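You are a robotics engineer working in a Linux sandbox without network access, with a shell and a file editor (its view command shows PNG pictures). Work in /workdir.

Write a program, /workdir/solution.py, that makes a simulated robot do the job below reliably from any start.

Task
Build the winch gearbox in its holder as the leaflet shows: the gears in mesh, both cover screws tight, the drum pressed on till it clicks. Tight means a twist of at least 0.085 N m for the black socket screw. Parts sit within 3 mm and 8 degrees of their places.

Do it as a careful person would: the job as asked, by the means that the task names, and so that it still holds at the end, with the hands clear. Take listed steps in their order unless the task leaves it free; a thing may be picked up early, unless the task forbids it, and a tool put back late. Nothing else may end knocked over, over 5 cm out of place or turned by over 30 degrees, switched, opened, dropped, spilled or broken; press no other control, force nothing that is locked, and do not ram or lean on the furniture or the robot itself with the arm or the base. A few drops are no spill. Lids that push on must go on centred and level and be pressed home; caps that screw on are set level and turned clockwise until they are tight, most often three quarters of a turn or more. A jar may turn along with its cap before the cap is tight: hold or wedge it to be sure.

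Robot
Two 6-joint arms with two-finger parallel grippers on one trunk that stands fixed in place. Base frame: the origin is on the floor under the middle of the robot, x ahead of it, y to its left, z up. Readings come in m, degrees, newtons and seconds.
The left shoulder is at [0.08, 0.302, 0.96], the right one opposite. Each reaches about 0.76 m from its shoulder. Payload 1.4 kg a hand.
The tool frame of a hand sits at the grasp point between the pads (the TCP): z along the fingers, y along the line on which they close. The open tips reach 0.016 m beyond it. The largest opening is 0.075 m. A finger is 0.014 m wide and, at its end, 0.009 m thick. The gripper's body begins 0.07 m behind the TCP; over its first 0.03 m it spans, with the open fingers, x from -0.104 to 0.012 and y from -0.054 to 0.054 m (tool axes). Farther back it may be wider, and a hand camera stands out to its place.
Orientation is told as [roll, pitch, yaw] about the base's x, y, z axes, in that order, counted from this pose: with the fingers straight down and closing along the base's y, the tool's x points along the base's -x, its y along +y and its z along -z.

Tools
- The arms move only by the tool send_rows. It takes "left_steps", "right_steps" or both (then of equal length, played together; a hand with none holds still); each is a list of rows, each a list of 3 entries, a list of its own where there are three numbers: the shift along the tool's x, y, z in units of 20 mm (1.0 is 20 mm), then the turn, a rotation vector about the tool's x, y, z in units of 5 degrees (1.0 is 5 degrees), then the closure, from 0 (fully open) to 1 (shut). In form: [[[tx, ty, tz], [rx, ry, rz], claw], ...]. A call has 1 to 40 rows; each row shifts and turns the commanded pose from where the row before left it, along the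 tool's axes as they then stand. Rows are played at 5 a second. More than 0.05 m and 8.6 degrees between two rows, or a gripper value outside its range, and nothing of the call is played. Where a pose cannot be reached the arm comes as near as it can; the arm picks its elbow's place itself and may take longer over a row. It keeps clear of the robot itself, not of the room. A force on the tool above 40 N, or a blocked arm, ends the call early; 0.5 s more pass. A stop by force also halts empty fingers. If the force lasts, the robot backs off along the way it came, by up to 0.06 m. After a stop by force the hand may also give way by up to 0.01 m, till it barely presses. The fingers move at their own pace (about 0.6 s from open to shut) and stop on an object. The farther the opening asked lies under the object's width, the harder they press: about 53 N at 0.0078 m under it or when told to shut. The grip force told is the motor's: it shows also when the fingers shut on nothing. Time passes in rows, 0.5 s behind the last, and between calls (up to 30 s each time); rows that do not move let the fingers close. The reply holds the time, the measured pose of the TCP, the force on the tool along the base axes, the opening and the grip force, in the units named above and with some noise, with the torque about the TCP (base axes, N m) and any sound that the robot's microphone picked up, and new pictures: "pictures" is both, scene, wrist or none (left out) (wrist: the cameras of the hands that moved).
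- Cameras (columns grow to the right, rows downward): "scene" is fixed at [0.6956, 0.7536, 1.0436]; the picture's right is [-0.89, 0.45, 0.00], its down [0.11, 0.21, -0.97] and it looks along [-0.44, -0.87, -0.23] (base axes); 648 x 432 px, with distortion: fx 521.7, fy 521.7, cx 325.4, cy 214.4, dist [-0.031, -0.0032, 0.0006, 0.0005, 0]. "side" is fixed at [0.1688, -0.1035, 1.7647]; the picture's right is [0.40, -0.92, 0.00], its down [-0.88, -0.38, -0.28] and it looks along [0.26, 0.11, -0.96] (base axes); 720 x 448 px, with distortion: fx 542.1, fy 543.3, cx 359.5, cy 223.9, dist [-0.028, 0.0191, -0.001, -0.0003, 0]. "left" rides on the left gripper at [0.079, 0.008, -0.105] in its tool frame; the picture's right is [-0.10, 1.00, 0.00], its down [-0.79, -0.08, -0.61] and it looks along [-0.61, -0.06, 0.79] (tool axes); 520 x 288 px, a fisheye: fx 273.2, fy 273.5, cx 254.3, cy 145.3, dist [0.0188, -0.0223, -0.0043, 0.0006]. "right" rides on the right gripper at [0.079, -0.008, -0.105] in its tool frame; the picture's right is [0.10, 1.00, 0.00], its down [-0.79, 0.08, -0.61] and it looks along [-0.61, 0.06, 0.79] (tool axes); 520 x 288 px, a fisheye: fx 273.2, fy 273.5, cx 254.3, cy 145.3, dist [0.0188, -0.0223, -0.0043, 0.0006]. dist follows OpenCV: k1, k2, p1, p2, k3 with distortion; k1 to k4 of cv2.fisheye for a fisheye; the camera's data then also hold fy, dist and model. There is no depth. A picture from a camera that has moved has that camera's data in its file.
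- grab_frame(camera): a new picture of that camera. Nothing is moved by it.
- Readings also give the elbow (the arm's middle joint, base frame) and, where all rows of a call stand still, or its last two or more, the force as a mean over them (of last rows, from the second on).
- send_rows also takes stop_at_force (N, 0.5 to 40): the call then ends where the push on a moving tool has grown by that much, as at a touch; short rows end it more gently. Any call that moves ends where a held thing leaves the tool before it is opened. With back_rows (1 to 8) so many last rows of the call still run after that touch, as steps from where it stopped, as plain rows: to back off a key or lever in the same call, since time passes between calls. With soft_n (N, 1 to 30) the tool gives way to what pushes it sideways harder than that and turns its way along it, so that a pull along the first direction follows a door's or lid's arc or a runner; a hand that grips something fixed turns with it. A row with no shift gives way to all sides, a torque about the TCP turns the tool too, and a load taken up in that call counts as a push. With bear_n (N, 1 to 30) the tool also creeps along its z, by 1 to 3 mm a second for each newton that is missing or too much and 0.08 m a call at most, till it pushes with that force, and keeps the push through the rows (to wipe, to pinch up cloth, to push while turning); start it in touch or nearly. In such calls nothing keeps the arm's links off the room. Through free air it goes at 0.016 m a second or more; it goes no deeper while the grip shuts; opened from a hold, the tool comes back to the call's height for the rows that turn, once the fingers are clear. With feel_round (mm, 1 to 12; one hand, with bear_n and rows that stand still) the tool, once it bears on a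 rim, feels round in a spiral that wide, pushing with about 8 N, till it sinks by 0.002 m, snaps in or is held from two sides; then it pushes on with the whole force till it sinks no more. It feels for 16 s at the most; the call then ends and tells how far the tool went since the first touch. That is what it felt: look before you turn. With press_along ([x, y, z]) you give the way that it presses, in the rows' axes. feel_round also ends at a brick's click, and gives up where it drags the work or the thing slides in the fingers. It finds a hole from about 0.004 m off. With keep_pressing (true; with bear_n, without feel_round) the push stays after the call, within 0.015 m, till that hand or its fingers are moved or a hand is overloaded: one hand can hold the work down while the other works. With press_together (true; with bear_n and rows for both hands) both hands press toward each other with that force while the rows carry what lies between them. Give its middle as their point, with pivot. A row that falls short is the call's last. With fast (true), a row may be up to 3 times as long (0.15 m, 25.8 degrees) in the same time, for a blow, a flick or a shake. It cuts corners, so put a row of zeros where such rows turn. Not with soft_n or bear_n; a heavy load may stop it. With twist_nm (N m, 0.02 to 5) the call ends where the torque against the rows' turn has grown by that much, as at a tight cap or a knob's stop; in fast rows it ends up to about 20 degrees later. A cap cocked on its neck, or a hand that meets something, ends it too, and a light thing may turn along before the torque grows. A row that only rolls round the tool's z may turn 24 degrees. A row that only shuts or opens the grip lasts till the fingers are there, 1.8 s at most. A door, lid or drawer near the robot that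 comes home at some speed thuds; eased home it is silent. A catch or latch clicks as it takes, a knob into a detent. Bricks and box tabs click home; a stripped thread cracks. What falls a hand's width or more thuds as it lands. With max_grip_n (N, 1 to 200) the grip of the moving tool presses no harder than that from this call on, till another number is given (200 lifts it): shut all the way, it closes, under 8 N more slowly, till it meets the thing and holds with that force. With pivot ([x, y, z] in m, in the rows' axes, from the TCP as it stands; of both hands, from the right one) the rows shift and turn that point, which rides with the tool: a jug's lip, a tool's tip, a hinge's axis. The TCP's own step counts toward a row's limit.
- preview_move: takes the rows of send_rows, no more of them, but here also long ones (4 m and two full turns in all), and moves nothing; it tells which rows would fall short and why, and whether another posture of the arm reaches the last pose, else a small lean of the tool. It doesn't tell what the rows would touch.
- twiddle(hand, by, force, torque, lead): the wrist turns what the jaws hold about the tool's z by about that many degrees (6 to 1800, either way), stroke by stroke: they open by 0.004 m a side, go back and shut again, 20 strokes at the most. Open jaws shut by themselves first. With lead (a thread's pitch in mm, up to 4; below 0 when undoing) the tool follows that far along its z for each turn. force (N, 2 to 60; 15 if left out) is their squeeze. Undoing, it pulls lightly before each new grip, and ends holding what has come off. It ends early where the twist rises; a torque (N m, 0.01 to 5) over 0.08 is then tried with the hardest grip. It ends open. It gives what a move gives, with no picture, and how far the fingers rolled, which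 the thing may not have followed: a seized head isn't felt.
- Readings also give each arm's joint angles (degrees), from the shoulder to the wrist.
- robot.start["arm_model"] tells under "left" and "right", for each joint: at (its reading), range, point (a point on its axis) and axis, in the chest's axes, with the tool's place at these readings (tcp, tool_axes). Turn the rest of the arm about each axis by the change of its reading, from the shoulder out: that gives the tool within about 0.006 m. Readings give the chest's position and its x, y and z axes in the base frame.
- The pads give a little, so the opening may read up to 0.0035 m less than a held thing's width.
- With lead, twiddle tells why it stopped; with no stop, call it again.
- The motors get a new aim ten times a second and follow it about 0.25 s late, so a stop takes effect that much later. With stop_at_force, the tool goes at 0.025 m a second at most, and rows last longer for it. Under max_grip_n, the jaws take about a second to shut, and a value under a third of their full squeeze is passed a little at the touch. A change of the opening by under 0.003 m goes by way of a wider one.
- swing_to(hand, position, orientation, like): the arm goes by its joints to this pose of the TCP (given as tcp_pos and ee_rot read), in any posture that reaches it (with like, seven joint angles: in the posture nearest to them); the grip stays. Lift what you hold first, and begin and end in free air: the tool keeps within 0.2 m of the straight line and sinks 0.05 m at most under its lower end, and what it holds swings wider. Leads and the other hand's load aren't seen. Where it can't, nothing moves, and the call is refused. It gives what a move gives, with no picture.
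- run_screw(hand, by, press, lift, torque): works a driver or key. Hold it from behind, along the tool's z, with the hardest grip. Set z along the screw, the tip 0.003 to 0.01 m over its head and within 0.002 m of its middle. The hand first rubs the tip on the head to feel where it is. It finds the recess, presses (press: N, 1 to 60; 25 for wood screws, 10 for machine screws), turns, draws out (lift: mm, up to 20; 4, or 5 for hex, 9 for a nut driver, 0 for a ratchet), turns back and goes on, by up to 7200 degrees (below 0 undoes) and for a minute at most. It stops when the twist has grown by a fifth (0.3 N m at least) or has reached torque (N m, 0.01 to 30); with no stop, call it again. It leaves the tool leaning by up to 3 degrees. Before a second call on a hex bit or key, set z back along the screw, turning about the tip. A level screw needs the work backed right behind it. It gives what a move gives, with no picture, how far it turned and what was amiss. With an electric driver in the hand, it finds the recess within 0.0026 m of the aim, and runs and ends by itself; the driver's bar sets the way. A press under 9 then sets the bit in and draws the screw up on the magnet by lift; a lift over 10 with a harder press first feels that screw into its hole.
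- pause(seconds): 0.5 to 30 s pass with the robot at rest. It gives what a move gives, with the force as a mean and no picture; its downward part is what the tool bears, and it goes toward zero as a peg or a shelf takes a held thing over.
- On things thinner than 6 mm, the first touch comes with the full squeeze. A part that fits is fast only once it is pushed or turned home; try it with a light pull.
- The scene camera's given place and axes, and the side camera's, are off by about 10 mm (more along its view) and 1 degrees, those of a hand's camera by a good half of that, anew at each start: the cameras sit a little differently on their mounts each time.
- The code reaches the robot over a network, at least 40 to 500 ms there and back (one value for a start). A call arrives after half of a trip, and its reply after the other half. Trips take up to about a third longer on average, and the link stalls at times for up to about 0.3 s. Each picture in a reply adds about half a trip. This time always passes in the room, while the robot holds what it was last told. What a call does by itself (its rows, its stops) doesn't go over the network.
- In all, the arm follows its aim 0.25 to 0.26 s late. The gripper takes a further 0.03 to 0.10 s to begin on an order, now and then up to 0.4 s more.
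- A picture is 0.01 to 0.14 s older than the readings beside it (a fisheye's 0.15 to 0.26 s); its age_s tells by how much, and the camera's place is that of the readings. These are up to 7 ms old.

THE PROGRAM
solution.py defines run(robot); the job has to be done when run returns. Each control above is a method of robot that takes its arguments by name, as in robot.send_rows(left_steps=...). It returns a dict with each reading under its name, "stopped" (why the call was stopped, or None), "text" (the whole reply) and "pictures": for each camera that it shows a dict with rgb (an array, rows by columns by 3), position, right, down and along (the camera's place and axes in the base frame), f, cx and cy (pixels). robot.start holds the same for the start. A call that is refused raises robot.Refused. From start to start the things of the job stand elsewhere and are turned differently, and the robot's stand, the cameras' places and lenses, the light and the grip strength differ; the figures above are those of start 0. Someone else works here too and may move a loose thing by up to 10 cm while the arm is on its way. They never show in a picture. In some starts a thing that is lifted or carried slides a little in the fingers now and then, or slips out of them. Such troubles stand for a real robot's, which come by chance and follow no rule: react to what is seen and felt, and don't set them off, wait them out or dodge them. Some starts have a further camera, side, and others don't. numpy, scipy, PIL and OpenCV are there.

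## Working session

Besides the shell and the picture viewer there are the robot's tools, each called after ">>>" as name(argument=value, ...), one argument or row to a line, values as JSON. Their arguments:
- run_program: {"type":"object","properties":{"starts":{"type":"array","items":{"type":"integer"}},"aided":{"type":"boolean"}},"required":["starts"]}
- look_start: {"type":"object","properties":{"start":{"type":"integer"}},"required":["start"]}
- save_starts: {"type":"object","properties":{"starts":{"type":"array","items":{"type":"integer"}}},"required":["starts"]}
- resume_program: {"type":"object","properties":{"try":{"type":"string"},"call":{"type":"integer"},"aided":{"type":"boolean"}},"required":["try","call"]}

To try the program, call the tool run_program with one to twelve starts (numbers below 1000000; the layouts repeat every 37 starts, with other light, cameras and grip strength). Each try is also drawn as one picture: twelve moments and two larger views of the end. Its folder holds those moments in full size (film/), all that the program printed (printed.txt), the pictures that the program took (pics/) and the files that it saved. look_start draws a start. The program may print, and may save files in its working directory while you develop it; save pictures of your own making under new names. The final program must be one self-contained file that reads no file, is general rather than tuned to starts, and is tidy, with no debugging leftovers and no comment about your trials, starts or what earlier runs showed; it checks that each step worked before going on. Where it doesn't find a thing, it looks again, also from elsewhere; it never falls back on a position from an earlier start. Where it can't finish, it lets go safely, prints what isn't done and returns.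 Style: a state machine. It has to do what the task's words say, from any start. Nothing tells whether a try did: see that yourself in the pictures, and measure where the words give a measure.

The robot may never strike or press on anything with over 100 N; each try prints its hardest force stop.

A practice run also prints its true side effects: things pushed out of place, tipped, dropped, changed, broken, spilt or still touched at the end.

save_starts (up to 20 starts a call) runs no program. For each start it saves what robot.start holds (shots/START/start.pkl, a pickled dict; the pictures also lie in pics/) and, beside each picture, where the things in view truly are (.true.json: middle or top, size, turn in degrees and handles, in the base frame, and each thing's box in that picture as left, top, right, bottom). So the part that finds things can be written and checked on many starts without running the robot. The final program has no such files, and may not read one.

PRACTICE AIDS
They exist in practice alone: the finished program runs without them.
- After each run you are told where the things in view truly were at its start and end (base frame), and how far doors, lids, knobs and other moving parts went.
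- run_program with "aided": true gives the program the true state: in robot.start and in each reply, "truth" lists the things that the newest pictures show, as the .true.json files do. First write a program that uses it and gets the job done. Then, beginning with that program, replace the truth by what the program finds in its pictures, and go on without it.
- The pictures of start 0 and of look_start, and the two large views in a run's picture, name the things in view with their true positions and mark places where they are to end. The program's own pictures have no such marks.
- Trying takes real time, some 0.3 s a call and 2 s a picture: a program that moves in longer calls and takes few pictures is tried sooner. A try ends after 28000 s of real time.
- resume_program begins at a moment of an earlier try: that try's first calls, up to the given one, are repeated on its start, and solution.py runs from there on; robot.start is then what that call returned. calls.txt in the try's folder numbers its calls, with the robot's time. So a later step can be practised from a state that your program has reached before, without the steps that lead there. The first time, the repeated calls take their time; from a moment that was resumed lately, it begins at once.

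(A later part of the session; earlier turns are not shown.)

```bash
cd /workdir && cat src/a_geom.py src/b_shot.py
```

```text
"""Builds the winch gearbox in its holder, in the order of the leaflet.

The hand cameras find their own place from the grid of the cutting mat, and
that corrects the arms' readings. Each part is found by its colour, measured
by its edges, carried on a path that is checked against a model of the table
top, put in by sight and touch, and looked at again before the next step.
Lengths are in metres, angles in degrees unless a name says otherwise.
"""
import collections
import copy
import functools
import itertools

import cv2
import numpy as np

MM = 0.001
TABLE = 0.740                       # height of the table top
MAT = TABLE + 0.5 * MM              # height of the cutting mat's face
GRID = 0.020                        # pitch of the lines on the mat
UP = np.array([0.0, 0.0, 1.0])
FINGERS_DOWN = np.diag([-1.0, 1.0, -1.0])
NEXT, LAST = np.array([1, 2, 0]), np.array([2, 0, 1])
HANDS = ('left', 'right')
SIDE = {'left': 1.0, 'right': -1.0}


class Trouble(Exception):
    """A step did not go as it should; the text says what was seen or felt."""


# --------------------------------------------------------------------------
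# Poses
# --------------------------------------------------------------------------

def norm(v):
    return np.sqrt(np.square(v).sum(-1))


def unit(v):
    return v / (norm(v)[..., None] + 1e-12)


def cross(a, b):
    return a.take(NEXT, -1) * b.take(LAST, -1) - a.take(LAST, -1) * b.take(NEXT, -1)


def turn(rotvec):
    return cv2.Rodrigues(np.asarray(rotvec, float))[0]


def rotvec(R):
    return cv2.Rodrigues(R)[0].ravel()


def angle_between(A, B):
    return np.degrees(np.arccos(np.clip((np.trace(A.T @ B) - 1) / 2, -1, 1)))


def wrap(angle, period=360.0):
    return (angle + period / 2) % period - period / 2


def spin(yaw):
    return turn(UP * np.radians(yaw))


def attitude(yaw, tilt, roll=0.0):
    """Tool axes: the fingers lean by tilt toward the heading yaw, and by roll to its left."""
    return spin(yaw) @ turn([np.radians(roll), 0, 0]) @ turn([0, -np.radians(tilt), 0]) @ FINGERS_DOWN


def at(xy, z):
    return np.array([xy[0], xy[1], z], float)


class Pose:
    """A frame: its origin p, and its axes as the columns of R."""

    def __init__(self, p, R=None):
        self.p = np.array(p, float)
        self.R = np.eye(3) if R is None else np.array(R, float)

    def __matmul__(self, other):
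        if isinstance(other, Pose):
            return Pose(self.p + self.R @ other.p, self.R @ other.R)
        return np.asarray(other) @ self.R.T + self.p

    def inv(self):
        return Pose(-self.R.T @ self.p, self.R.T)

    def shifted(self, shift):
        return Pose(self.p + shift, self.R)

    def nudged(self, step):
        """Turned about its origin by step[:3] (radians) and shifted by step[3:]."""
        return Pose(self.p + step[3:], turn(step[:3]) @ self.R)

    def minus(self, other):
        return np.concatenate([rotvec(self.R @ other.R.T), self.p - other.p])

    def toward(self, other, share):
        return self.nudged(other.minus(self) * share)

    @property
    def yaw(self):
        """Heading of a tool frame, told by its closing axis."""
        return np.degrees(np.arctan2(-self.R[0, 1], self.R[1, 1]))

    @property
    def tilt(self):
        return np.degrees(np.arctan2(-self.R[2, 0], -self.R[2, 2]))

    @property
    def roll(self):
        return np.degrees(np.arcsin(self.R[2, 1]))


# --------------------------------------------------------------------------
# Pictures
# --------------------------------------------------------------------------

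def sample(image, uv):
    return cv2.remap(image, uv[..., 0].astype(np.float32), uv[..., 1].astype(np.float32),
                     cv2.INTER_CUBIC, borderMode=cv2.BORDER_REPLICATE)


def disc(radius):
    return cv2.getStructuringElement(cv2.MORPH_ELLIPSE, (2 * radius + 1,) * 2)


def grown(mask, radius):
    change = cv2.dilate if radius > 0 else cv2.erode
    return change(mask.astype(np.uint8), disc(abs(radius))) > 0


def camera_pose(picture):
    u, _, v = np.linalg.svd(np.array([picture['right'], picture['down'], picture['along']]).T)
    return Pose(picture['position'], u @ v)


class Shot:
    """A picture of a hand camera, with its fisheye lens and its place."""

    def __init__(self, picture, pose):
        self.rgb = picture['rgb'].astype(np.float32)
        self.focal = np.array([picture['f'], picture.get('fy', picture['f'])])
        self.centre = np.array([picture['cx'], picture['cy']])
        self.dist = np.array(picture['dist'], float)
        self.pose = pose
        self.tool = None
        self.located = False
        self.hidden = np.zeros(self.rgb.shape[:2], bool)
        self.mat_colour = np.array([62.0, 104.0, 92.0])

    def labels(self):
        mat = mat_mask(self.rgb) & ~self.hidden
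        if mat.sum() > 3000:
            self.mat_colour = np.median(self.rgb[mat], 0)
        return colour_labels(self.rgb, self.mat_colour)

    def coloured(self, names, crop=np.s_[:]):
        return np.array([name in names for name in COLOURS])[self.labels[crop]] & ~self.hidden[crop]

    def bend(self, theta):
        k, t = self.dist, theta * theta
        return 1 + t * (k[0] + t * (k[1] + t * (k[2] + t * k[3])))

    def project(self, points):
        local = (np.asarray(points) - self.pose.p) @ self.pose.R
        r = norm(local[..., :2]) + 1e-12
        theta = np.minimum(np.arctan2(r, local[..., 2]), 1.4)
        return local[..., :2] * (theta * self.bend(theta) / r)[..., None] * self.focal + self.centre

    def rays(self, uv):
        """Directions in the camera's own axes."""
        m = (np.asarray(uv, float) - self.centre) / self.focal
        theta = r = norm(m) + 1e-12
        for _ in range(6):
            theta = r / self.bend(theta)
        return np.concatenate([m * (np.sin(theta) / r)[..., None], np.cos(theta)[..., None]], -1)

    def on_level(self, uv, z):
        d = self.rays(uv) @ self.pose.R.T
        return self.pose.p + d * ((z - self.pose.p[2]) / np.minimum(d[..., 2], -0.02))[..., None]

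    def shows(self, uv, margin=3):
        """Which pixels lie in the picture and not behind the gripper."""
        h, w = self.hidden.shape
        u, v = np.rint(uv[..., 0]).astype(int), np.rint(uv[..., 1]).astype(int)
        inside = (u >= margin) & (u < w - margin) & (v >= margin) & (v < h - margin)
        return inside & ~self.hidden[np.clip(v, 0, h - 1), np.clip(u, 0, w - 1)]

    def paint(self, solids):
        """Mask of convex solids, each given by points on it."""
        mask = np.zeros(self.hidden.shape, np.uint8)
        for points in solids:
            hull = cv2.convexHull(np.rint(self.project(points) * 8).astype(np.int32))
            cv2.fillConvexPoly(mask, hull, 1, shift=3)
        return mask > 0

    def across(self, points, tangents):
        """Pixels of points on edges, and the directions across those edges."""
        uv = self.project(points)
        along = unit(self.project(points + tangents * 1e-4) - uv)
        return uv, np.c_[along[:, 1], -along[:, 0]]

    def edges(self, uv, normals, reach, image=None, sign=0):
        """Offset along each normal to the clearest edge within reach, and its contrast."""
        image = self.rgb if image is None else image
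        t = np.arange(-reach - 1, reach + 1.01, 0.5)
        line = uv[:, None] + normals[:, None] * t[None, :, None]
        aside = np.c_[-normals[:, 1], normals[:, 0]][:, None]
        strip = sum(sample(image, line + aside * a) for a in (-0.8, 0, 0.8)) / 3
        step = (strip[:, 2:] - strip[:, :-2]).reshape(len(uv), len(t) - 2, -1)
        size = norm(step) * (step.sum(2) * np.reshape(sign, (-1, 1)) >= 0)
        i = np.argmax(size[:, 1:-1] * np.exp(-(t[2:-2] / reach) ** 2 / 2), 1) + 1
        a, b, c = (size[np.arange(len(i)), i + k] for k in (-1, 0, 1))
        peak = np.clip((a - c) / np.minimum(a - 2 * b + c, -1e-6), -1, 1) / 4
        return t[1:-1][i] + peak, b * (b >= a) * (b >= c)


def mat_mask(rgb):
    r, g, b = cv2.split(cv2.GaussianBlur(rgb, (0, 0), 1.0) + 2)
    return (g > 1.15 * r) & (g > 0.93 * b) & (g > 30) & (b > 0.55 * g)


# Colours relative to the mat's: log of red over green, log of blue over green, log of the
# brightness; then how much each of these varies.
COLOURS = {
    'mat': (0.03, 0.00, 0.00, 0.08, 0.04, 0.35),
    'table': (0.62, -0.14, 0.40, 0.07, 0.06, 0.35),
    'beech': (0.69, -0.31, 0.25, 0.06, 0.08, 0.45),
    'glass': (0.26, 0.12, 0.12, 0.07, 0.035, 0.20),
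    'white': (0.46, 0.07, 0.55, 0.07, 0.05, 0.50),
    'grey': (0.46, 0.17, -0.25, 0.07, 0.06, 0.25),
    'black': (0.30, 0.12, -1.30, 0.25, 0.15, 0.42),
    'bronze': (0.75, -0.70, -0.10, 0.13, 0.28, 0.60),
    'orange': (1.07, -0.60, 0.00, 0.12, 0.25, 0.50),
    'red': (1.45, 0.07, -0.10, 0.20, 0.10, 0.50),
    'blue': (0.05, 0.80, 0.00, 0.14, 0.15, 0.50),
    'purple': (0.69, 0.66, 0.30, 0.10, 0.17, 0.45),
}


def colour_labels(rgb, mat_colour):
    """For each pixel, the number of the likeliest of COLOURS."""
    r, g, b = cv2.split(np.log((cv2.GaussianBlur(rgb, (0, 0), 0.7) + 3) / np.float32(mat_colour + 3)))
    features = (r - g, b - g, (r + g + b) / 3)
    costs = [sum(((f - c[k]) / c[k + 3]) ** 2 + 2 * np.log(c[k + 3]) for k, f in enumerate(features))
             for c in COLOURS.values()]
    return np.argmin(costs, 0).astype(np.uint8)


def grid_points(shot):
    """Pixels on the mat's lines, and the directions across those lines."""
    on_mat = grown(mat_mask(shot.rgb) & ~shot.hidden, -3)
    on_mat[:3] = on_mat[-3:] = on_mat[:, :3] = on_mat[:, -3:] = False
    light = cv2.GaussianBlur(np.log(shot.rgb @ np.float32([0.4, 0.4, 0.2]) + 8), (0, 0), 1.1)
    gx, gy, xx, yy, xy = (cv2.Sobel(light, cv2.CV_32F, a, b) / (8 if a + b == 1 else 4)
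                          for a, b in ((1, 0), (0, 1), (2, 0), (0, 2), (1, 1)))
    half = np.hypot((xx - yy) / 2, xy)
    sharp, flat = (xx + yy) / 2 - half, (xx + yy) / 2 + half
    angle = np.arctan2(-2 * xy, yy - xx) / 2
    t = -(gx * np.cos(angle) + gy * np.sin(angle)) / np.minimum(sharp, -1e-6)
    du, dv = t * np.cos(angle), t * np.sin(angle)
    ridge = on_mat & (sharp < -0.006) & (abs(du) < 0.55) & (abs(dv) < 0.55) & (abs(flat) < -0.6 * sharp)
    weight = np.where(on_mat & (sharp < 0), sharp * sharp, 0)
    c, s = (cv2.GaussianBlur(weight * f(2 * angle), (0, 0), 1.8)[ridge] for f in (np.cos, np.sin))
    v, u = np.nonzero(ridge)
    angle = np.arctan2(s, c) / 2
    return np.c_[u + du[ridge], v + dv[ridge]], np.c_[np.cos(angle), np.sin(angle)]


def locate_on_grid(shot, sigma):
    """The camera's pose that puts the mat's lines on multiples of GRID, and its covariance.

    sigma is how far off shot.pose may be (three radians, three metres). The fit starts on a
    patch and grows from there. None if the lines do not agree on a pose.
    """
    uv, normals = grid_points(shot)
    prior = shot.pose
    spots = shot.on_level(uv, MAT)
    run = unit(shot.on_level(uv + normals[:, ::-1] * [-1, 1], MAT) - spots)
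    keep = (norm(spots - prior.p) < 0.4) & (unit(spots - prior.p)[:, 2] < -0.3) & (abs(run).max(1) > 0.93)
    if keep.sum() < 120:
        return None
    uv, normals, spots, run = uv[keep], normals[keep], spots[keep], run[keep]
    rays, axis = shot.rays(uv), (abs(run[:, 0]) > abs(run[:, 1])).astype(int)
    rows = np.arange(len(uv))
    pixel = abs((shot.on_level(uv + normals, MAT) - spots)[rows, axis]) + 1e-5
    stiffness = np.diag(1 / np.square(sigma))

    seeds = spots[::max(1, len(spots) // 60)]
    patches = norm(spots[None] - seeds[:, None]) < 0.035
    waves = np.array([(patches & (axis == k)) @ np.exp(2j * np.pi * spots[:, k] / GRID) for k in (0, 1)])
    merit = abs(waves).min(0)
    best = None
    for _ in range(5):
        seed = np.argmax(merit)
        merit[norm(seeds - seeds[seed]) < 0.04] *= 0.3
        pose = prior.shifted(at(-np.angle(waves[:, seed]) * GRID / 2 / np.pi, 0))
        away = norm(spots - seeds[seed])
        for radius in (35, 35, 45, 55, 70, 85, 100, 130, 170, 220, 500, 999, 999, 999, 999):
            d = rays @ pose.R.T
            arm = d * ((MAT - pose.p[2]) / d[:, 2])[:, None]
            miss = wrap((pose.p + arm)[rows, axis], GRID) / pixel
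            slope = np.eye(3)[axis] - np.outer(d[rows, axis] / d[:, 2], UP)
            J = np.c_[cross(arm, slope), slope] / pixel[:, None]
            scale = 0.7 if radius == 999 else np.maximum(2 * MM / pixel, 0.7)
            weight = (away < radius * MM) / (1 + (miss / scale) ** 2) ** 2
            H = (J.T * weight) @ J + stiffness
            pose = pose.nudged(-np.linalg.solve(H, J.T @ (weight * miss) + stiffness @ pose.minus(prior)))
        share = np.mean(abs(miss) < 0.7)
        if best is None or share > best[0]:
            best = share, pose, np.linalg.inv(H)
        if share > 0.8:
            break
    share, pose, covariance = best
    if share < 0.6:
        return None
    return pose.shifted(at(-np.round((pose.p - prior.p) / GRID) * GRID, 0)), covariance


# --------------------------------------------------------------------------
# The gripper's shape, in the tool frame
# --------------------------------------------------------------------------

OPENING = 0.075
TIP = 12.5 * MM                     # how far the fingertips reach beyond the TCP
BACK = 7 * MM                       # the fingers' face toward the camera
FINGER_Z = np.array([12.5, 4.5, -3.5, -11.5, -19.5, -33.5, -48.5, -59, -72]) * MM
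FINGER_THICK = np.array([2.06, 3.47, 4.92, 6.23, 9.05, 15.0, 21.2, 26, 27]) * MM
FINGER_FRONT = np.array([[7, -0.7, 12.5], [-3.5, -0.66, 12.5], [-13.85, -0.48, 2.5], [-22.5, -0.12, -7.5],
                         [-31.4, 0.54, -17.5], [-40.8, 1.2, -27.5], [-68, 2, -47], [-104, 3, -57],
                         [-104, 3, -72]]) * MM


def finger_outline(width):
    """Points and tangents on the outline of both open fingers, as their camera sees it."""
    def outer(z):
        return np.c_[np.full(len(z), BACK), np.interp(-z, -FINGER_Z, FINGER_THICK), z]

    def front(s):
        return np.array([np.interp(s, range(len(FINGER_FRONT)), c) for c in FINGER_FRONT.T]).T

    z, s = np.linspace(11, -48, 30) * MM, np.linspace(0.2, 5, 25)
    points = np.r_[outer(z), front(s), [[BACK, 0.7 * MM, TIP]] * 3] + [0, width / 2, 0]
    tangents = unit(np.r_[outer(z - MM) - outer(z + MM), front(s - 0.05) - front(s + 0.05), [[0, 1, 0]] * 3])
    return np.r_[points, points * [1, -1, 1]], np.r_[tangents, -tangents * [1, -1, 1]]


def finger_sections(width):
    """The four corners of each finger at each height of FINGER_Z."""
    front = np.interp(-FINGER_Z, -FINGER_FRONT[1:, 2], FINGER_FRONT[1:, 0])
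    one = np.array([[[x, width / 2 + y, z] for x in (BACK, f) for y in (-0.6 * MM, t)]
                    for z, t, f in zip(FINGER_Z, FINGER_THICK, front)])
    return one, one * [1, -1, 1]


def gripper_mask(shot, tool, width):
    solids = [tool @ finger[k:k + 2].reshape(-1, 3)
              for finger in finger_sections(width) for k in range(len(FINGER_Z) - 1)]
    solids += [tool @ np.array([[x, y + dy, z] for x in (0.012, -0.104) for dy in (0, 0.02)
                                for z in (-0.064, -0.09)]) for y in np.arange(-0.07, 0.06, 0.02)]
    return grown(shot.paint(solids), 2)


def camera_on_tool(pictures, nominal, width):
    """Where the camera truly sits on the tool, from the fingers' outline in its pictures."""
    points, tangents = finger_outline(width)
    shots = [Shot(picture, nominal) for picture in pictures]
    view = shots[0]
    light = np.mean([cv2.GaussianBlur(np.log(s.rgb.max(2) + 10), (0, 0), 2) for s in shots], 0)

    def contrast(shift):
        view.pose = nominal.shifted(shift)
        uv, normals = view.across(points, tangents)
        outside, inside = sample(light, np.stack([uv + 3 * normals, uv - 3 * normals]))
        return np.clip(outside - inside, -0.4, 0.4).sum()

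    steps = np.arange(-12, 13) * 2 * MM
    shifts = np.stack(np.meshgrid(steps, steps[4:-4], steps), -1).reshape(-1, 3)
    pose = nominal.shifted(max(shifts[norm(shifts) < 0.028], key=contrast))
    stiffness = np.diag(1 / np.square([0.007] * 3 + [0.008] * 3))
    for reach in (6, 4, 3, 2, 2, 2):
        view.pose = pose
        uv, normals = view.across(points, tangents)
        J = np.zeros((len(uv), 6))
        for k in range(6):
            view.pose = pose.nudged(np.eye(6)[k] * 1e-5)
            J[:, k] = ((view.project(points) - uv) * normals).sum(1) / 1e-5
        H, g = stiffness.copy(), -stiffness @ pose.minus(nominal)
        for shot in shots:
            offset, strength = shot.edges(uv, normals, reach, sign=1)
            weight = np.clip(strength / 20, 0, 1) ** 2 / (1 + (offset * 4 / reach) ** 2) * 8 / len(shots)
            H += (J.T * weight) @ J
            g += J.T @ (weight * offset)
        pose = pose.nudged(np.linalg.solve(H, g))
    return pose
```

```bash
cd /workdir && cat src/c_arm.py
```

```text
# --------------------------------------------------------------------------
# The arms
# --------------------------------------------------------------------------

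UPPER_ARM, FOREARM, WRIST_LINK = 0.264, 0.2522, 0.074
WRIST_IN_TOOL = np.array([-0.044, 0.0, -0.1663])
ELBOW_CRANK = 13.76
BEAM_CORNER = np.array([0.142, 0.833])      # x and z of the front top edge of the robot's trunk
HAND_BALLS = np.array([[85, 0, -115, 38], [-12, 23, -50, 47], [-12, -23, -50, 47]]) * MM
SQUARES = np.array([[i, j, 0] for i in range(-2, 3) for j in range(-2, 3)]) * GRID


def arm_base(hand):
    return np.array([0.06, 0.3 * SIDE[hand], 0.96])


def posture(hand, pose):
    """Points on the six joint axes, those axes, and how far the pose is within reach.

    The last is a length: the least of what is left of the arm's stretch, of the room before
    the trunk and of the joints' ranges, with a degree counted as two millimetres.
    """
    base, wrist, fingers = arm_base(hand), pose @ WRIST_IN_TOOL, pose.R[:, 2]
    out = unit(at(wrist - base, 0))
    pitch = np.array([-out[1], out[0], 0.0])
    link = unit(fingers - pitch * (fingers @ pitch))
    shoulder, knuckle = base + 0.02 * out, wrist - WRIST_LINK * link
    span = norm(knuckle - shoulder)
    reach = min(span, UPPER_ARM + FOREARM - 1e-5)
    upper = (np.arctan2((knuckle - shoulder) @ out, knuckle[2] - shoulder[2])
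             - np.arccos(min(1, (UPPER_ARM ** 2 + reach ** 2 - FOREARM ** 2) / (2 * UPPER_ARM * reach))))
    bend = np.arccos((reach ** 2 - UPPER_ARM ** 2 - FOREARM ** 2) / (2 * UPPER_ARM * FOREARM))
    elbow = shoulder + UPPER_ARM * (np.sin(upper) * out + np.cos(upper) * UP)
    swivel = cross(pitch, link)
    elbow_angle = np.degrees(bend) + ELBOW_CRANK
    wrist_angle = wrap(np.degrees(np.arctan2(link @ out, link[2]) - upper) - elbow_angle)
    roll_angle = np.degrees(np.arccos(np.clip(swivel @ pose.R[:, 0], -1, 1)))
    across = -SIDE[hand] * np.degrees(np.arctan2(out[1], out[0]))
    beam = norm(np.maximum((pose @ HAND_BALLS[:, :3])[:, ::2] - BEAM_CORNER, 0)) - HAND_BALLS[:, 3]
    spare = min(UPPER_ARM + FOREARM - span, beam.min(),
                2 * MM * min(170 - elbow_angle, 88 - abs(wrist_angle), 118 - roll_angle, 66 - across))
    return (np.array([base, shoulder, elbow, knuckle, wrist, wrist]),
            np.array([UP, pitch, pitch, pitch, swivel, fingers]), spare)


class Correction:
    """Maps the pose that an arm reads to its true pose over the mat; learnt from pictures.

    Its terms are six joint offsets, the sag of four joints under their load, and a small
    turn and shift of the tool and a shift of the base.
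    """
    MEAN = np.r_[np.zeros(6), np.radians([0.02, 0.15, 0.5, 0.4]), np.zeros(9)]
    SIGMA = np.r_[np.radians([0.5, 0.5, 0.8, 1.6, 1.5, 1.5, 0.03, 0.12, 0.2, 0.3, 0.35, 0.35, 0.35]),
                  np.array([1.5, 1.5, 1.5, 20, 20, 2]) * MM]
    MASSES = np.array([1.0, 1.0, 0.45, 0.4, 0.7])
    SCATTER = np.diag(np.square(np.r_[np.radians([0.28] * 3), [1.0 * MM] * 3]))

    def __init__(self, hand):
        self.hand = hand
        self.terms = self.MEAN.copy()
        self.covariance = np.diag(self.SIGMA ** 2)
        self.latest = None

    def model(self, read):
        """The true pose by the terms alone, and how it changes with them."""
        points, axes, _ = posture(self.hand, read)
        centres = np.array([(points[1] + points[2]) / 2, (points[2] + points[3]) / 2,
                            0.3 * points[3] + 0.7 * points[4], points[4], read @ np.array([-0.04, 0, -0.1])])
        moments = (cross(UP, axes[1:5, None]) * (centres - points[1:5, None])).sum(2)
        loads = -9.81 * np.triu(moments) @ self.MASSES
        angles = self.terms[:6] + np.r_[0, self.terms[6:10] * loads, 0]
        pose = read @ Pose(self.terms[13:16], turn(self.terms[10:13]))
        for point, axis, angle in zip(points[::-1], axes[::-1], angles[::-1]):
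            R = turn(axis * angle)
            pose = Pose(point - R @ point, R) @ pose
        joints = np.r_[axes.T, cross(axes, pose.p - points).T]
        tool = np.kron(np.eye(2), pose.R)
        return pose.shifted(self.terms[16:]), np.c_[joints, joints[:, 1:5] * loads, tool, np.eye(6)[:, 3:]]

    def true(self, read):
        pose = self.model(read)[0]
        if self.latest is None:
            return pose
        where, rest = self.latest
        away = norm(read.p - where.p) + angle_between(read.R, where.R) * 2 * MM
        return pose.nudged(rest * np.exp(-(away / 0.06) ** 2))

    def read(self, true, rounds=4):
        """The reading at which the tool truly has this pose."""
        pose = true
        for _ in range(rounds):
            pose = pose.nudged(true.minus(self.true(pose)))
        return pose

    def doubt(self, read):
        J = self.model(read)[1]
        return J @ self.covariance @ J.T + self.SCATTER

    def learn(self, read, seen, covariance):
        """Takes in a pose that is known but for whole squares of the grid; None if it can't be."""
        pose, J = self.model(read)
        spread = J @ self.covariance @ J.T + self.SCATTER + covariance
        misses = np.array([seen.shifted(shift).minus(pose) for shift in SQUARES])
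        surprises = (misses * np.linalg.solve(spread, misses.T).T).sum(1)
        best = surprises.argmin()
        if surprises[best] > 250:
            return None
        gain = self.covariance @ J.T @ np.linalg.inv(spread * max(1, surprises[best] / 15))
        self.terms = self.terms + gain @ misses[best]
        self.covariance = self.covariance - gain @ J @ self.covariance
        seen = seen.shifted(SQUARES[best])
        self.latest = read, seen.minus(self.model(read)[0])
        return seen


class Arm:
    """One arm with its gripper and camera. All poses given to it and by it are true poses."""

    def __init__(self, robot, hand):
        self.robot, self.hand = robot, hand
        self.correction = Correction(hand)
        self.reply = robot.start
        self.aim = self.reading()
        self.claw = 0.0
        picture = robot.start['pictures'][hand]
        self.nominal = self.reading().inv() @ camera_pose(picture)
        self.nominal.p = np.array([0.079, 0.008 * SIDE[hand], -0.105])
        self.mount = None
        self.barred = []            # poses that have proved to be of no use

    def value(self, name):
        return self.reply[f'{self.hand}_{name}']

    def reading(self):
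        about_x, about_y, about_z = (turn(v) for v in np.diag(np.radians(self.value('ee_rot'))))
        return Pose(self.value('tcp_pos'), about_z @ about_y @ about_x @ FINGERS_DOWN)

    @property
    def pose(self):
        return self.correction.true(self.reading())

    @property
    def width(self):
        return self.value('gripper_width')

    @property
    def force(self):
        return np.array(self.reply.get(f'{self.hand}_mean force', self.value('wrist_force')))

    @property
    def clicked(self):
        return 'click' in self.reply['text']

    def spare(self, pose, rise=0.0):
        """How far a pose is within reach, and the one so much above it."""
        read = self.correction.read(pose, 1)
        return min(posture(self.hand, read.shifted(UP * z))[2] for z in {0.0, rise})

    def rows(self, start, goal, step, swing=8.0):
        """Rows that lead straight from one commanded pose to another."""
        local = start.inv() @ goal
        twist = rotvec(local.R)
        count = int(np.ceil(max(norm(local.p) / step, np.degrees(norm(twist)) / swing, 1e-6)))
        return [[(turn(-twist * k / count) @ local.p / count / 0.02).tolist(),
                 (np.degrees(twist) / count / 5).tolist(), self.claw] for k in range(count)]

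    def still(self, count):
        return [[[0, 0, 0], [0, 0, 0], self.claw]] * count

    def send(self, rows, aim=None, **options):
        """Plays rows, and tells why they were stopped. aim is where they leave the command."""
        for k in range(0, len(rows), 40):
            self.reply = self.robot.send_rows(**{f'{self.hand}_steps': rows[k:k + 40]}, **options)
            if self.reply['stopped']:
                break
        lost = aim is None or self.reply['stopped'] or 'out of reach' in self.reply['text']
        self.aim = self.reading() if lost else aim
        if 'left the tool' in (self.reply['stopped'] or ''):
            raise Trouble('the part has slipped out of the fingers')
        return self.reply['stopped']

    def path(self, poses, step, swing=8.0):
        """Rows through these poses, and the commanded pose at their end."""
        rows, aim = [], self.aim
        for pose in poses:
            goal = self.correction.read(pose)
            rows += self.rows(aim, goal, step, swing)
            aim = goal
        return rows, aim

    def can_pass(self, poses):
        """Whether the robot says that the arm would get through these poses."""
        rows, _ = self.path(poses[::-(1 + len(poses) // 40)][::-1], 1.0, 180)
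        return 'fall short' not in self.robot.preview_move(**{f'{self.hand}_steps': rows})['text']

    def move(self, *poses, step=0.03, learn=0.0, **options):
        """Goes through the poses on straight lines, in free air; why it was stopped, if it was.

        The joints' friction leaves the hand off its command. What it leaves after a way down
        repeats itself, and the share learn of it is taken out of the ways that follow.
        """
        stopped = self.send(*self.path(poses, step), **options)
        now = self.reading()
        self.aim = self.aim.toward(now, 0.8 if norm(self.aim.p - now.p) > 4.5 * MM else learn)
        return stopped

    def touch(self, depth, force):
        """Goes slowly straight down, by depth at the most; whether the hand met something."""
        start = self.aim
        goal = self.shifted_aim(-UP * depth)
        stopped = self.send(self.rows(start, goal, 1.5 * MM), goal, stop_at_force=force)
        if stopped:
            now = self.reading()
            self.aim = start.toward(goal, (start.p[2] - now.p[2]) / (start.p[2] - goal.p[2])).toward(now, 0.35)
        return bool(stopped)

    def shifted_aim(self, way):
        now = self.reading()
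        return self.aim.nudged(self.correction.read(self.correction.true(now).shifted(way)).minus(now))

    def shift(self, way, step=2 * MM, settle=0, **options):
        """Goes on by this way from where the command stands."""
        aim = self.shifted_aim(way)
        return self.send(self.rows(self.aim, aim, step) + self.still(settle), aim, **options)

    def roll(self, angle, swing, width=None, **options):
        """Turns the tool about its own z, by swing degrees a row; with width, it sets the fingers first."""
        if width is not None:
            self.claw = 1 - width / OPENING
        count = int(np.ceil(abs(angle) / swing))
        rows = self.still(2 * (width is not None)) + [[[0, 0, 0], [0, 0, angle / count / 5], self.claw]] * count
        return self.send(rows, self.aim @ Pose([0, 0, 0], spin(angle)), **options)

    def wiggle(self, point, yaws, sink=0.0, **options):
        """Turns through these angles about the upright line through a point, sinking at the start."""
        now = self.reading()
        true = self.correction.true(now)
        rows, aim = [], self.aim
        for count, yaw in enumerate(yaws, 1):
            pose = Pose(point + spin(yaw) @ (true.p - point) - UP * sink * min(1, count / 3), spin(yaw) @ true.R)
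            goal = self.aim.nudged(self.correction.read(pose).minus(now))
            rows += self.rows(aim, goal, 0.01)
            aim = goal
        return self.send(rows, aim, **options)

    def set_opening(self, width, **options):
        self.claw = float(np.clip(1 - width / OPENING, 0, 1))
        return self.send(self.still(2), self.aim, **options)

    def snap(self):
        return self.robot.grab_frame(camera=self.hand)['pictures'][self.hand]

    def look(self, picture=None):
        """A picture with the camera's true pose. What it tells is learnt by the correction."""
        picture = picture or self.snap()
        read = camera_pose(picture) @ self.nominal.inv()
        tool = self.correction.true(read)
        shot = Shot(picture, tool @ self.mount)
        shot.hidden = gripper_mask(shot, tool, self.width)
        lever = np.eye(6)
        lever[3:, :3] = cross(np.eye(3), shot.pose.p - tool.p).T
        doubt = lever @ self.correction.doubt(read) @ lever.T
        found = locate_on_grid(shot, 2.5 * np.sqrt(np.diag(doubt)))
        back = np.linalg.inv(lever)
        seen = found and self.correction.learn(read, found[0] @ self.mount.inv(), back @ found[1] @ back.T)
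        shot.located = seen is not None
        shot.tool = seen or tool
        shot.pose = shot.tool @ self.mount
        return shot
```

```bash
cd /workdir && cat src/d_shapes.py src/e_relief.py
```

```text
# --------------------------------------------------------------------------
# The shapes of the parts, and fitting them to pictures
# --------------------------------------------------------------------------

CORNERS = np.array([[-1, -1], [-1, 1], [1, 1], [1, -1]])


def ring(radius, z, count=24, centre=(0.0, 0.0)):
    """Points and tangents on a level circle."""
    a = np.arange(count) * 2 * np.pi / count
    return (at(centre, z) + radius * np.c_[np.cos(a), np.sin(a), 0 * a], np.c_[-np.sin(a), np.cos(a), 0 * a])


def line(a, b, count=8):
    """Points and tangents on a straight edge, without its ends."""
    a, b = np.array(a, float), np.array(b, float)
    return a + (b - a) * np.linspace(0.1, 0.9, count)[:, None], np.tile(unit(b - a), (count, 1))


def box(half, low, high, centre=(0.0, 0.0)):
    """The corners of an upright box."""
    return np.array([at(centre + corner * half, z) for corner in CORNERS for z in (low, high)])


def joined(edges):
    return np.concatenate([e[0] for e in edges]), np.concatenate([e[1] for e in edges])


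class Round:
    """A part that is round about its upright axis, given in millimetres from its foot.

    steps are its cylinders (radius, bottom, top); teeth reach beyond those named in toothed.
    """

    def __init__(self, steps, bore=0.0, toothed=()):
        self.steps = np.array(steps, float) * MM
        self.bore = bore * MM
        self.outer = self.steps.copy()
        self.outer[list(toothed), 0] += 1.5 * MM
        self.height = self.steps[-1, 2]
        self.radius = self.outer[:, 0].max()

    def outline(self, eye):
        """The edges seen from eye, all in the part's own frame."""
        edges = [ring(self.bore, self.height)] if self.bore else []
        for r, low, high in self.steps:
            edges += [ring(r, z, 24 if r < 0.012 else 48) for z in (low, high)]
            for side in (-1, 1):
                a = np.arctan2(eye[1], eye[0]) + side * np.arccos(r / max(r, norm(eye[:2])))
                flank = r * np.array([np.cos(a), np.sin(a)])
                edges.append(line(at(flank, low), at(flank, high), 1 + int((high - low) / (1.2 * MM))))
        points, tangents = joined(edges)
        d = eye - points
        seen = np.ones(len(points), bool)
        for r, low, high in self.steps:
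            t0, t1 = np.sort([(z - points[:, 2]) / d[:, 2] for z in (low + 0.05 * MM, high - 0.05 * MM)], 0)
            t0 = np.maximum(t0, 0)
            t = np.clip(-(points * d)[:, :2].sum(1) / (norm(d[:, :2]) ** 2 + 1e-12), t0, t1)
            seen &= (t1 <= t0) | (norm((points + t[:, None] * d)[:, :2]) > r - 0.05 * MM)
        return points[seen], tangents[seen]

    def solids(self):
        """Points on each of its cylinders."""
        return [np.r_[ring(r, low)[0], ring(r, high)[0]] for r, low, high in self.outer]

    def skin(self):
        return np.concatenate(self.solids() + [np.zeros((1, 3))])


# The case, in a frame on the table under its middle; its length runs along y.
CASE_HALF = np.array([27, 66]) * MM
FLOOR, POST_TOP = 16 * MM, 42 * MM
POST_HALF, POST_SPAN = 14 * MM, np.array([51, 65]) * MM
IN, MID, OUT = 38 * MM, 8 * MM, -22 * MM
SCREW_HOLES = (58 * MM, -58 * MM)
CASE_SOLIDS = [box(CASE_HALF, 4 * MM, FLOOR)] + [
    box((POST_HALF, np.ptp(POST_SPAN) / 2), FLOOR, POST_TOP, (0, s * POST_SPAN.mean())) for s in (-1, 1)]
HOLDER = box((37 * MM, 87 * MM), 0, 12 * MM)

# The block with the shafts and the key, and the cover's rest, in frames of the same kind.
BLOCK_HALF, BLOCK_TOP, HOLE_FLOOR = np.array([26, 104]) * MM, 24 * MM, 8 * MM
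BLOCK_HOLES, KEY_HOLE = np.array([85, 51, 17, -17, -51]) * MM, -85 * MM
BLOCK = box(BLOCK_HALF, 0, BLOCK_TOP)
KEY_HANDLE = box((34 * MM, 8 * MM), 78 * MM, 94 * MM, (0, KEY_HOLE))
REST_TOP = 10 * MM
REST_BARS = [box((32 * MM, 5 * MM), 0, REST_TOP, (0, y)) for y in (-43 * MM, 43 * MM)]

# The robot's own trunk, in the base frame.
TRUNK = box((0.073, 0.46), TABLE, 0.868, (0.073, 0))


class Cover:
    """The clear plate, in a frame under its middle with the case's axes."""
    height = 6 * MM
    radius = norm(CASE_HALF)

    def outline(self, eye):
        edges = [ring(3.3 * MM, self.height, 12, (0, y)) for y in (IN, MID, OUT) + SCREW_HOLES]
        for a, b in zip(CORNERS * CASE_HALF, np.roll(CORNERS, 1, 0) * CASE_HALF):
            facing = (eye[:2] - a) @ (a + b) > 0
            edges.append(line(at(a, self.height * (not facing)), at(b, self.height * (not facing)),
                              int(norm(a - b) / (2.5 * MM))))
        return joined(edges)

    def solids(self):
        return [box(CASE_HALF, 0, self.height)]

    def skin(self):
        return np.array([at(CASE_HALF * (x, y), 0) for x in np.linspace(-1, 1, 5) for y in np.linspace(-1, 1, 11)])


SHAPES = {
    'bush': Round([(5.7, 0, 8), (8.4, 8, 13.5)], bore=3.1),
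    'short shaft': Round([(3, 0, 43)]),
    'long shaft': Round([(3, 0, 58)]),
    'spacer': Round([(5.5, 0, 9)], bore=3.2),
    'orange gear': Round([(22.5, 0, 9), (7.5, 9, 18)], bore=3.1, toothed=(0, 1)),
    'pinion': Round([(7.5, 0, 9), (5.4, 9, 18)], bore=3.0, toothed=(0,)),
    'blue gear': Round([(22.5, 0, 9)], bore=3.1, toothed=(0,)),
    'cover': Cover(),
    'screw': Round([(2.8, 0, 10), (4.8, 10, 16)]),
    'drum': Round([(15, 0, 2), (8.5, 2, 20), (15, 20, 22)]),
}


def case_outline(eye):
    w = CASE_HALF[0]
    edges = [ring(6 * MM, FLOOR, centre=(0, y)) for y in (IN, MID, OUT)]
    edges += [ring(2.75 * MM, POST_TOP, 16, (0, y)) for y in SCREW_HOLES]
    for s in (-1, 1):
        edges.append(line([s * w, -0.05, FLOOR], [s * w, 0.05, FLOOR], 30))
        for y in POST_SPAN * s:
            edges.append(line([-POST_HALF, y, POST_TOP], [POST_HALF, y, POST_TOP], 12))
        for x in (-POST_HALF, POST_HALF):
            edges.append(line([x, s * POST_SPAN[0], POST_TOP], [x, s * POST_SPAN[1], POST_TOP]))
    return joined(edges)


def block_outline(eye):
    corners = [at(corner * BLOCK_HALF, BLOCK_TOP) for corner in CORNERS]
    edges = [line(a, b, int(norm(a - b) / (4 * MM))) for a, b in zip(corners, np.roll(corners, 1, 0))]
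    return joined(edges + [ring(3.3 * MM, BLOCK_TOP, 12, (0, y)) for y in BLOCK_HOLES])


def above(shape, level):
    """The outline of a shape without what lies under a level of its own frame."""
    def outline(eye):
        points, tangents = shape.outline(eye)
        return points[points[:, 2] >= level], tangents[points[:, 2] >= level]
    return outline


def freedom(turns=(0, 0, 0), shifts=(0, 0, 0), axes=np.eye(3)):
    """Covariance of a pose that may be off by these degrees and millimetres along the axes."""
    B = np.kron(np.eye(2), axes)
    return B @ np.diag(np.square(np.r_[np.radians(turns), np.array(shifts) * MM] + 1e-6)) @ B.T


def align(shot, outline, pose, covariance, search=0):
    """The pose that lays an outline on the picture's edges, and the share of it found there.

    With search, the best of the shifts up to that many sigmas is taken as the start.
    """
    def edges_at(pose):
        points, tangents = outline(pose.inv() @ shot.pose.p)
        points = pose @ points
        uv, normals = shot.across(points, tangents @ pose.R.T)
        seen = shot.shows(uv)
        points, uv, normals = points[seen], uv[seen], normals[seen]
        slope = np.array([((shot.project(points + d * 1e-5) - uv) * normals).sum(1) for d in np.eye(3)]).T / 1e-5
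        return uv, normals, np.c_[cross(points - pose.p, slope), slope]

    prior, stiffness = pose, np.linalg.inv(covariance)
    uv, normals, J = edges_at(pose)
    if len(uv) < 12:
        return pose, 0.0
    if search:
        pose = pose.shifted(best_shift(shot, pose, outline, covariance[3:, 3:] * search ** 2))
    for reach in (3, 2, 1.5, 1.5):
        uv, normals, J = edges_at(pose)
        if len(uv) < 12:
            return pose, 0.0
        offset, contrast = shot.edges(uv, normals, reach)
        weight = 4 * np.clip(contrast / 12, 0, 1) ** 2 / (1 + (offset * 3 / reach) ** 2) ** 2
        H = (J.T * weight) @ J + stiffness
        pose = pose.nudged(np.linalg.solve(H, J.T @ (weight * offset) - stiffness @ pose.minus(prior)))
    return pose, float(np.mean((abs(offset) < 0.7) * np.clip(contrast / 10, 0, 1)))


def best_shift(shot, pose, outline, spread):
    """The shift within the ellipsoid spread at which the outline meets the most contrast."""
    points, tangents = outline(pose.inv() @ shot.pose.p)
    points = pose @ points
    normals = shot.across(points, tangents @ pose.R.T)[1]
    sizes, axes = np.linalg.eigh(spread)
    pixel = norm(pose.p - shot.pose.p) / shot.focal[0]
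    counts = np.minimum(np.ceil(np.sqrt(sizes[1:]) / pixel / 1.2), 14).astype(int)
    grid = np.stack(np.meshgrid(*(np.linspace(-1, 1, 2 * n + 1) for n in counts)), -1).reshape(-1, 2)
    grid = grid[norm(grid) <= 1]
    shifts = (grid * np.sqrt(sizes[1:])) @ axes[:, 1:].T
    uv = shot.project(points + shifts[:, None])
    contrast = norm(sample(shot.rgb, uv + normals) - sample(shot.rgb, uv - normals))
    merit = (np.sqrt(np.minimum(contrast, 60)) * shot.shows(uv)).mean(1)
    return shifts[np.argmax(merit * (1 - 0.1 * norm(grid) ** 2))]
# --------------------------------------------------------------------------
# Room for the gripper
# --------------------------------------------------------------------------

# What each finger touches with: boxes of (lower end, upper end, front, thickness), tool frame.
FINGER_BOXES = np.array([[15.8, 4.3, -6.5, 9.3], [4.3, -11.2, -33, 10.3], [-11.2, -13.4, -33, 16],
                         [-13.4, -33, -54, 18.3], [-33, -47, -83, 24], [-47, -70, -104, 27]]) * MM
HEEL = np.array([7.5, 0, 15.8]) * MM        # the fingertips' corner toward the camera
TOE = np.array([-6.5, 0, 15.8]) * MM        # and the one away from it
BODY_BOXES = np.array([[[-104, -54, -100], [12, 54, -70]], [[-80, -36, -200], [-8, 36, -100]],
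                       [[0, -14, -135], [80, 14, -112]], [[68, -24, -142], [95, 24, -100]],
                       [[95, -24, -142], [110, 24, -112]]]) * MM


def box_skin(low, high, step):
    """Points on the faces of a box."""
    counts = np.ceil((np.array(high) - low) / step).astype(int) + 1
    index = np.indices(counts).reshape(3, -1).T
    index = index[((index == 0) | (index == counts - 1)).any(1)]
    return low + index * (np.array(high) - low) / (counts - 1)


@functools.lru_cache(maxsize=None)
def gripper_skin(width):
    """Points on the gripper at this opening."""
    half = width / 2
    finger = [box_skin([front, half, top], [HEEL[0], half + thick, end], 4 * MM if end > -0.02 else 7 * MM)
              for end, top, front, thick in FINGER_BOXES]
    finger = np.concatenate(finger)
    return np.concatenate([finger, finger * [1, -1, 1]] + [box_skin(*b, 9 * MM) for b in BODY_BOXES])


@functools.lru_cache(maxsize=None)
def headroom(width):
    """The room that each point of gripper_skin is to keep under it."""
    return np.interp(-gripper_skin(width)[:, 2], np.array([-5, -4, 30, 70]) * MM, np.array([0, 1.5, 3, 8]) * MM)


def tips_at(point, R):
    """The tool's pose with the fingertips' lowest corner level with point, and their pads over it."""
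    tilt = Pose(point, R).tilt
    corner, ahead = (HEEL, 1) if tilt > -1 else (TOE, -1)
    return Pose(point + cross(UP, R[:, 1]) * ahead * np.interp(abs(tilt), (0, 20), (6.5, 4)) * MM - R @ corner, R)


class Relief:
    """The height of everything on the table, in cells of a millimetre."""
    CORNER, SIZE = np.array([0.0, -0.55]), (900, 1150)
    MARGINS = (1, 2, 3, 5, 8, 12)

    def __init__(self, ground, solids):
        """ground is a coarser map of heights in millimetres; solids are sets of points."""
        heights = cv2.resize(ground, self.SIZE[::-1], interpolation=cv2.INTER_NEAREST)
        layer = np.zeros_like(heights)
        for points in sorted(solids, key=lambda points: points[:, 2].max()):
            cells = np.rint((points[:, :2] - self.CORNER)[:, ::-1] / MM * 8).astype(np.int32)
            cv2.fillConvexPoly(layer, cv2.convexHull(cells), round((points[:, 2].max() - TABLE) / MM), shift=3)
        self.layers = {m: cv2.dilate(np.maximum(heights, layer), disc(m)) for m in self.MARGINS}

    def under(self, points, margin):
        cells = np.rint((points[..., :2] - self.CORNER) / MM).astype(int)
        rows, columns = (np.clip(cells[..., k], 0, self.SIZE[k] - 1) for k in (0, 1))
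        return TABLE + self.layers[margin][rows, columns] * MM

    def room(self, pose, *widths):
        """Millimetres that the gripper has to its sides at this pose, at each opening; 0 if none."""
        points = pose @ np.concatenate([gripper_skin(w) for w in widths])
        points[:, 2] -= np.concatenate([headroom(w) for w in widths])
        room = 0
        for margin in self.MARGINS:
            if (points[:, 2] < self.under(points, margin)).any():
                break
            room = margin
        return room

    def lift(self, points):
        """How far the points have to rise to pass over everything."""
        return (self.under(points, self.MARGINS[-1]) - points[..., 2]).max()

    def seen(self, eye, points):
        """The share of the points to which the eye has a clear line."""
        way = np.arange(6, 135, 3)[:, None, None] * MM
        lines = points + unit(eye - points) * way
        return np.mean((lines[..., 2] > self.under(lines, 1) - MM).all(0))
```

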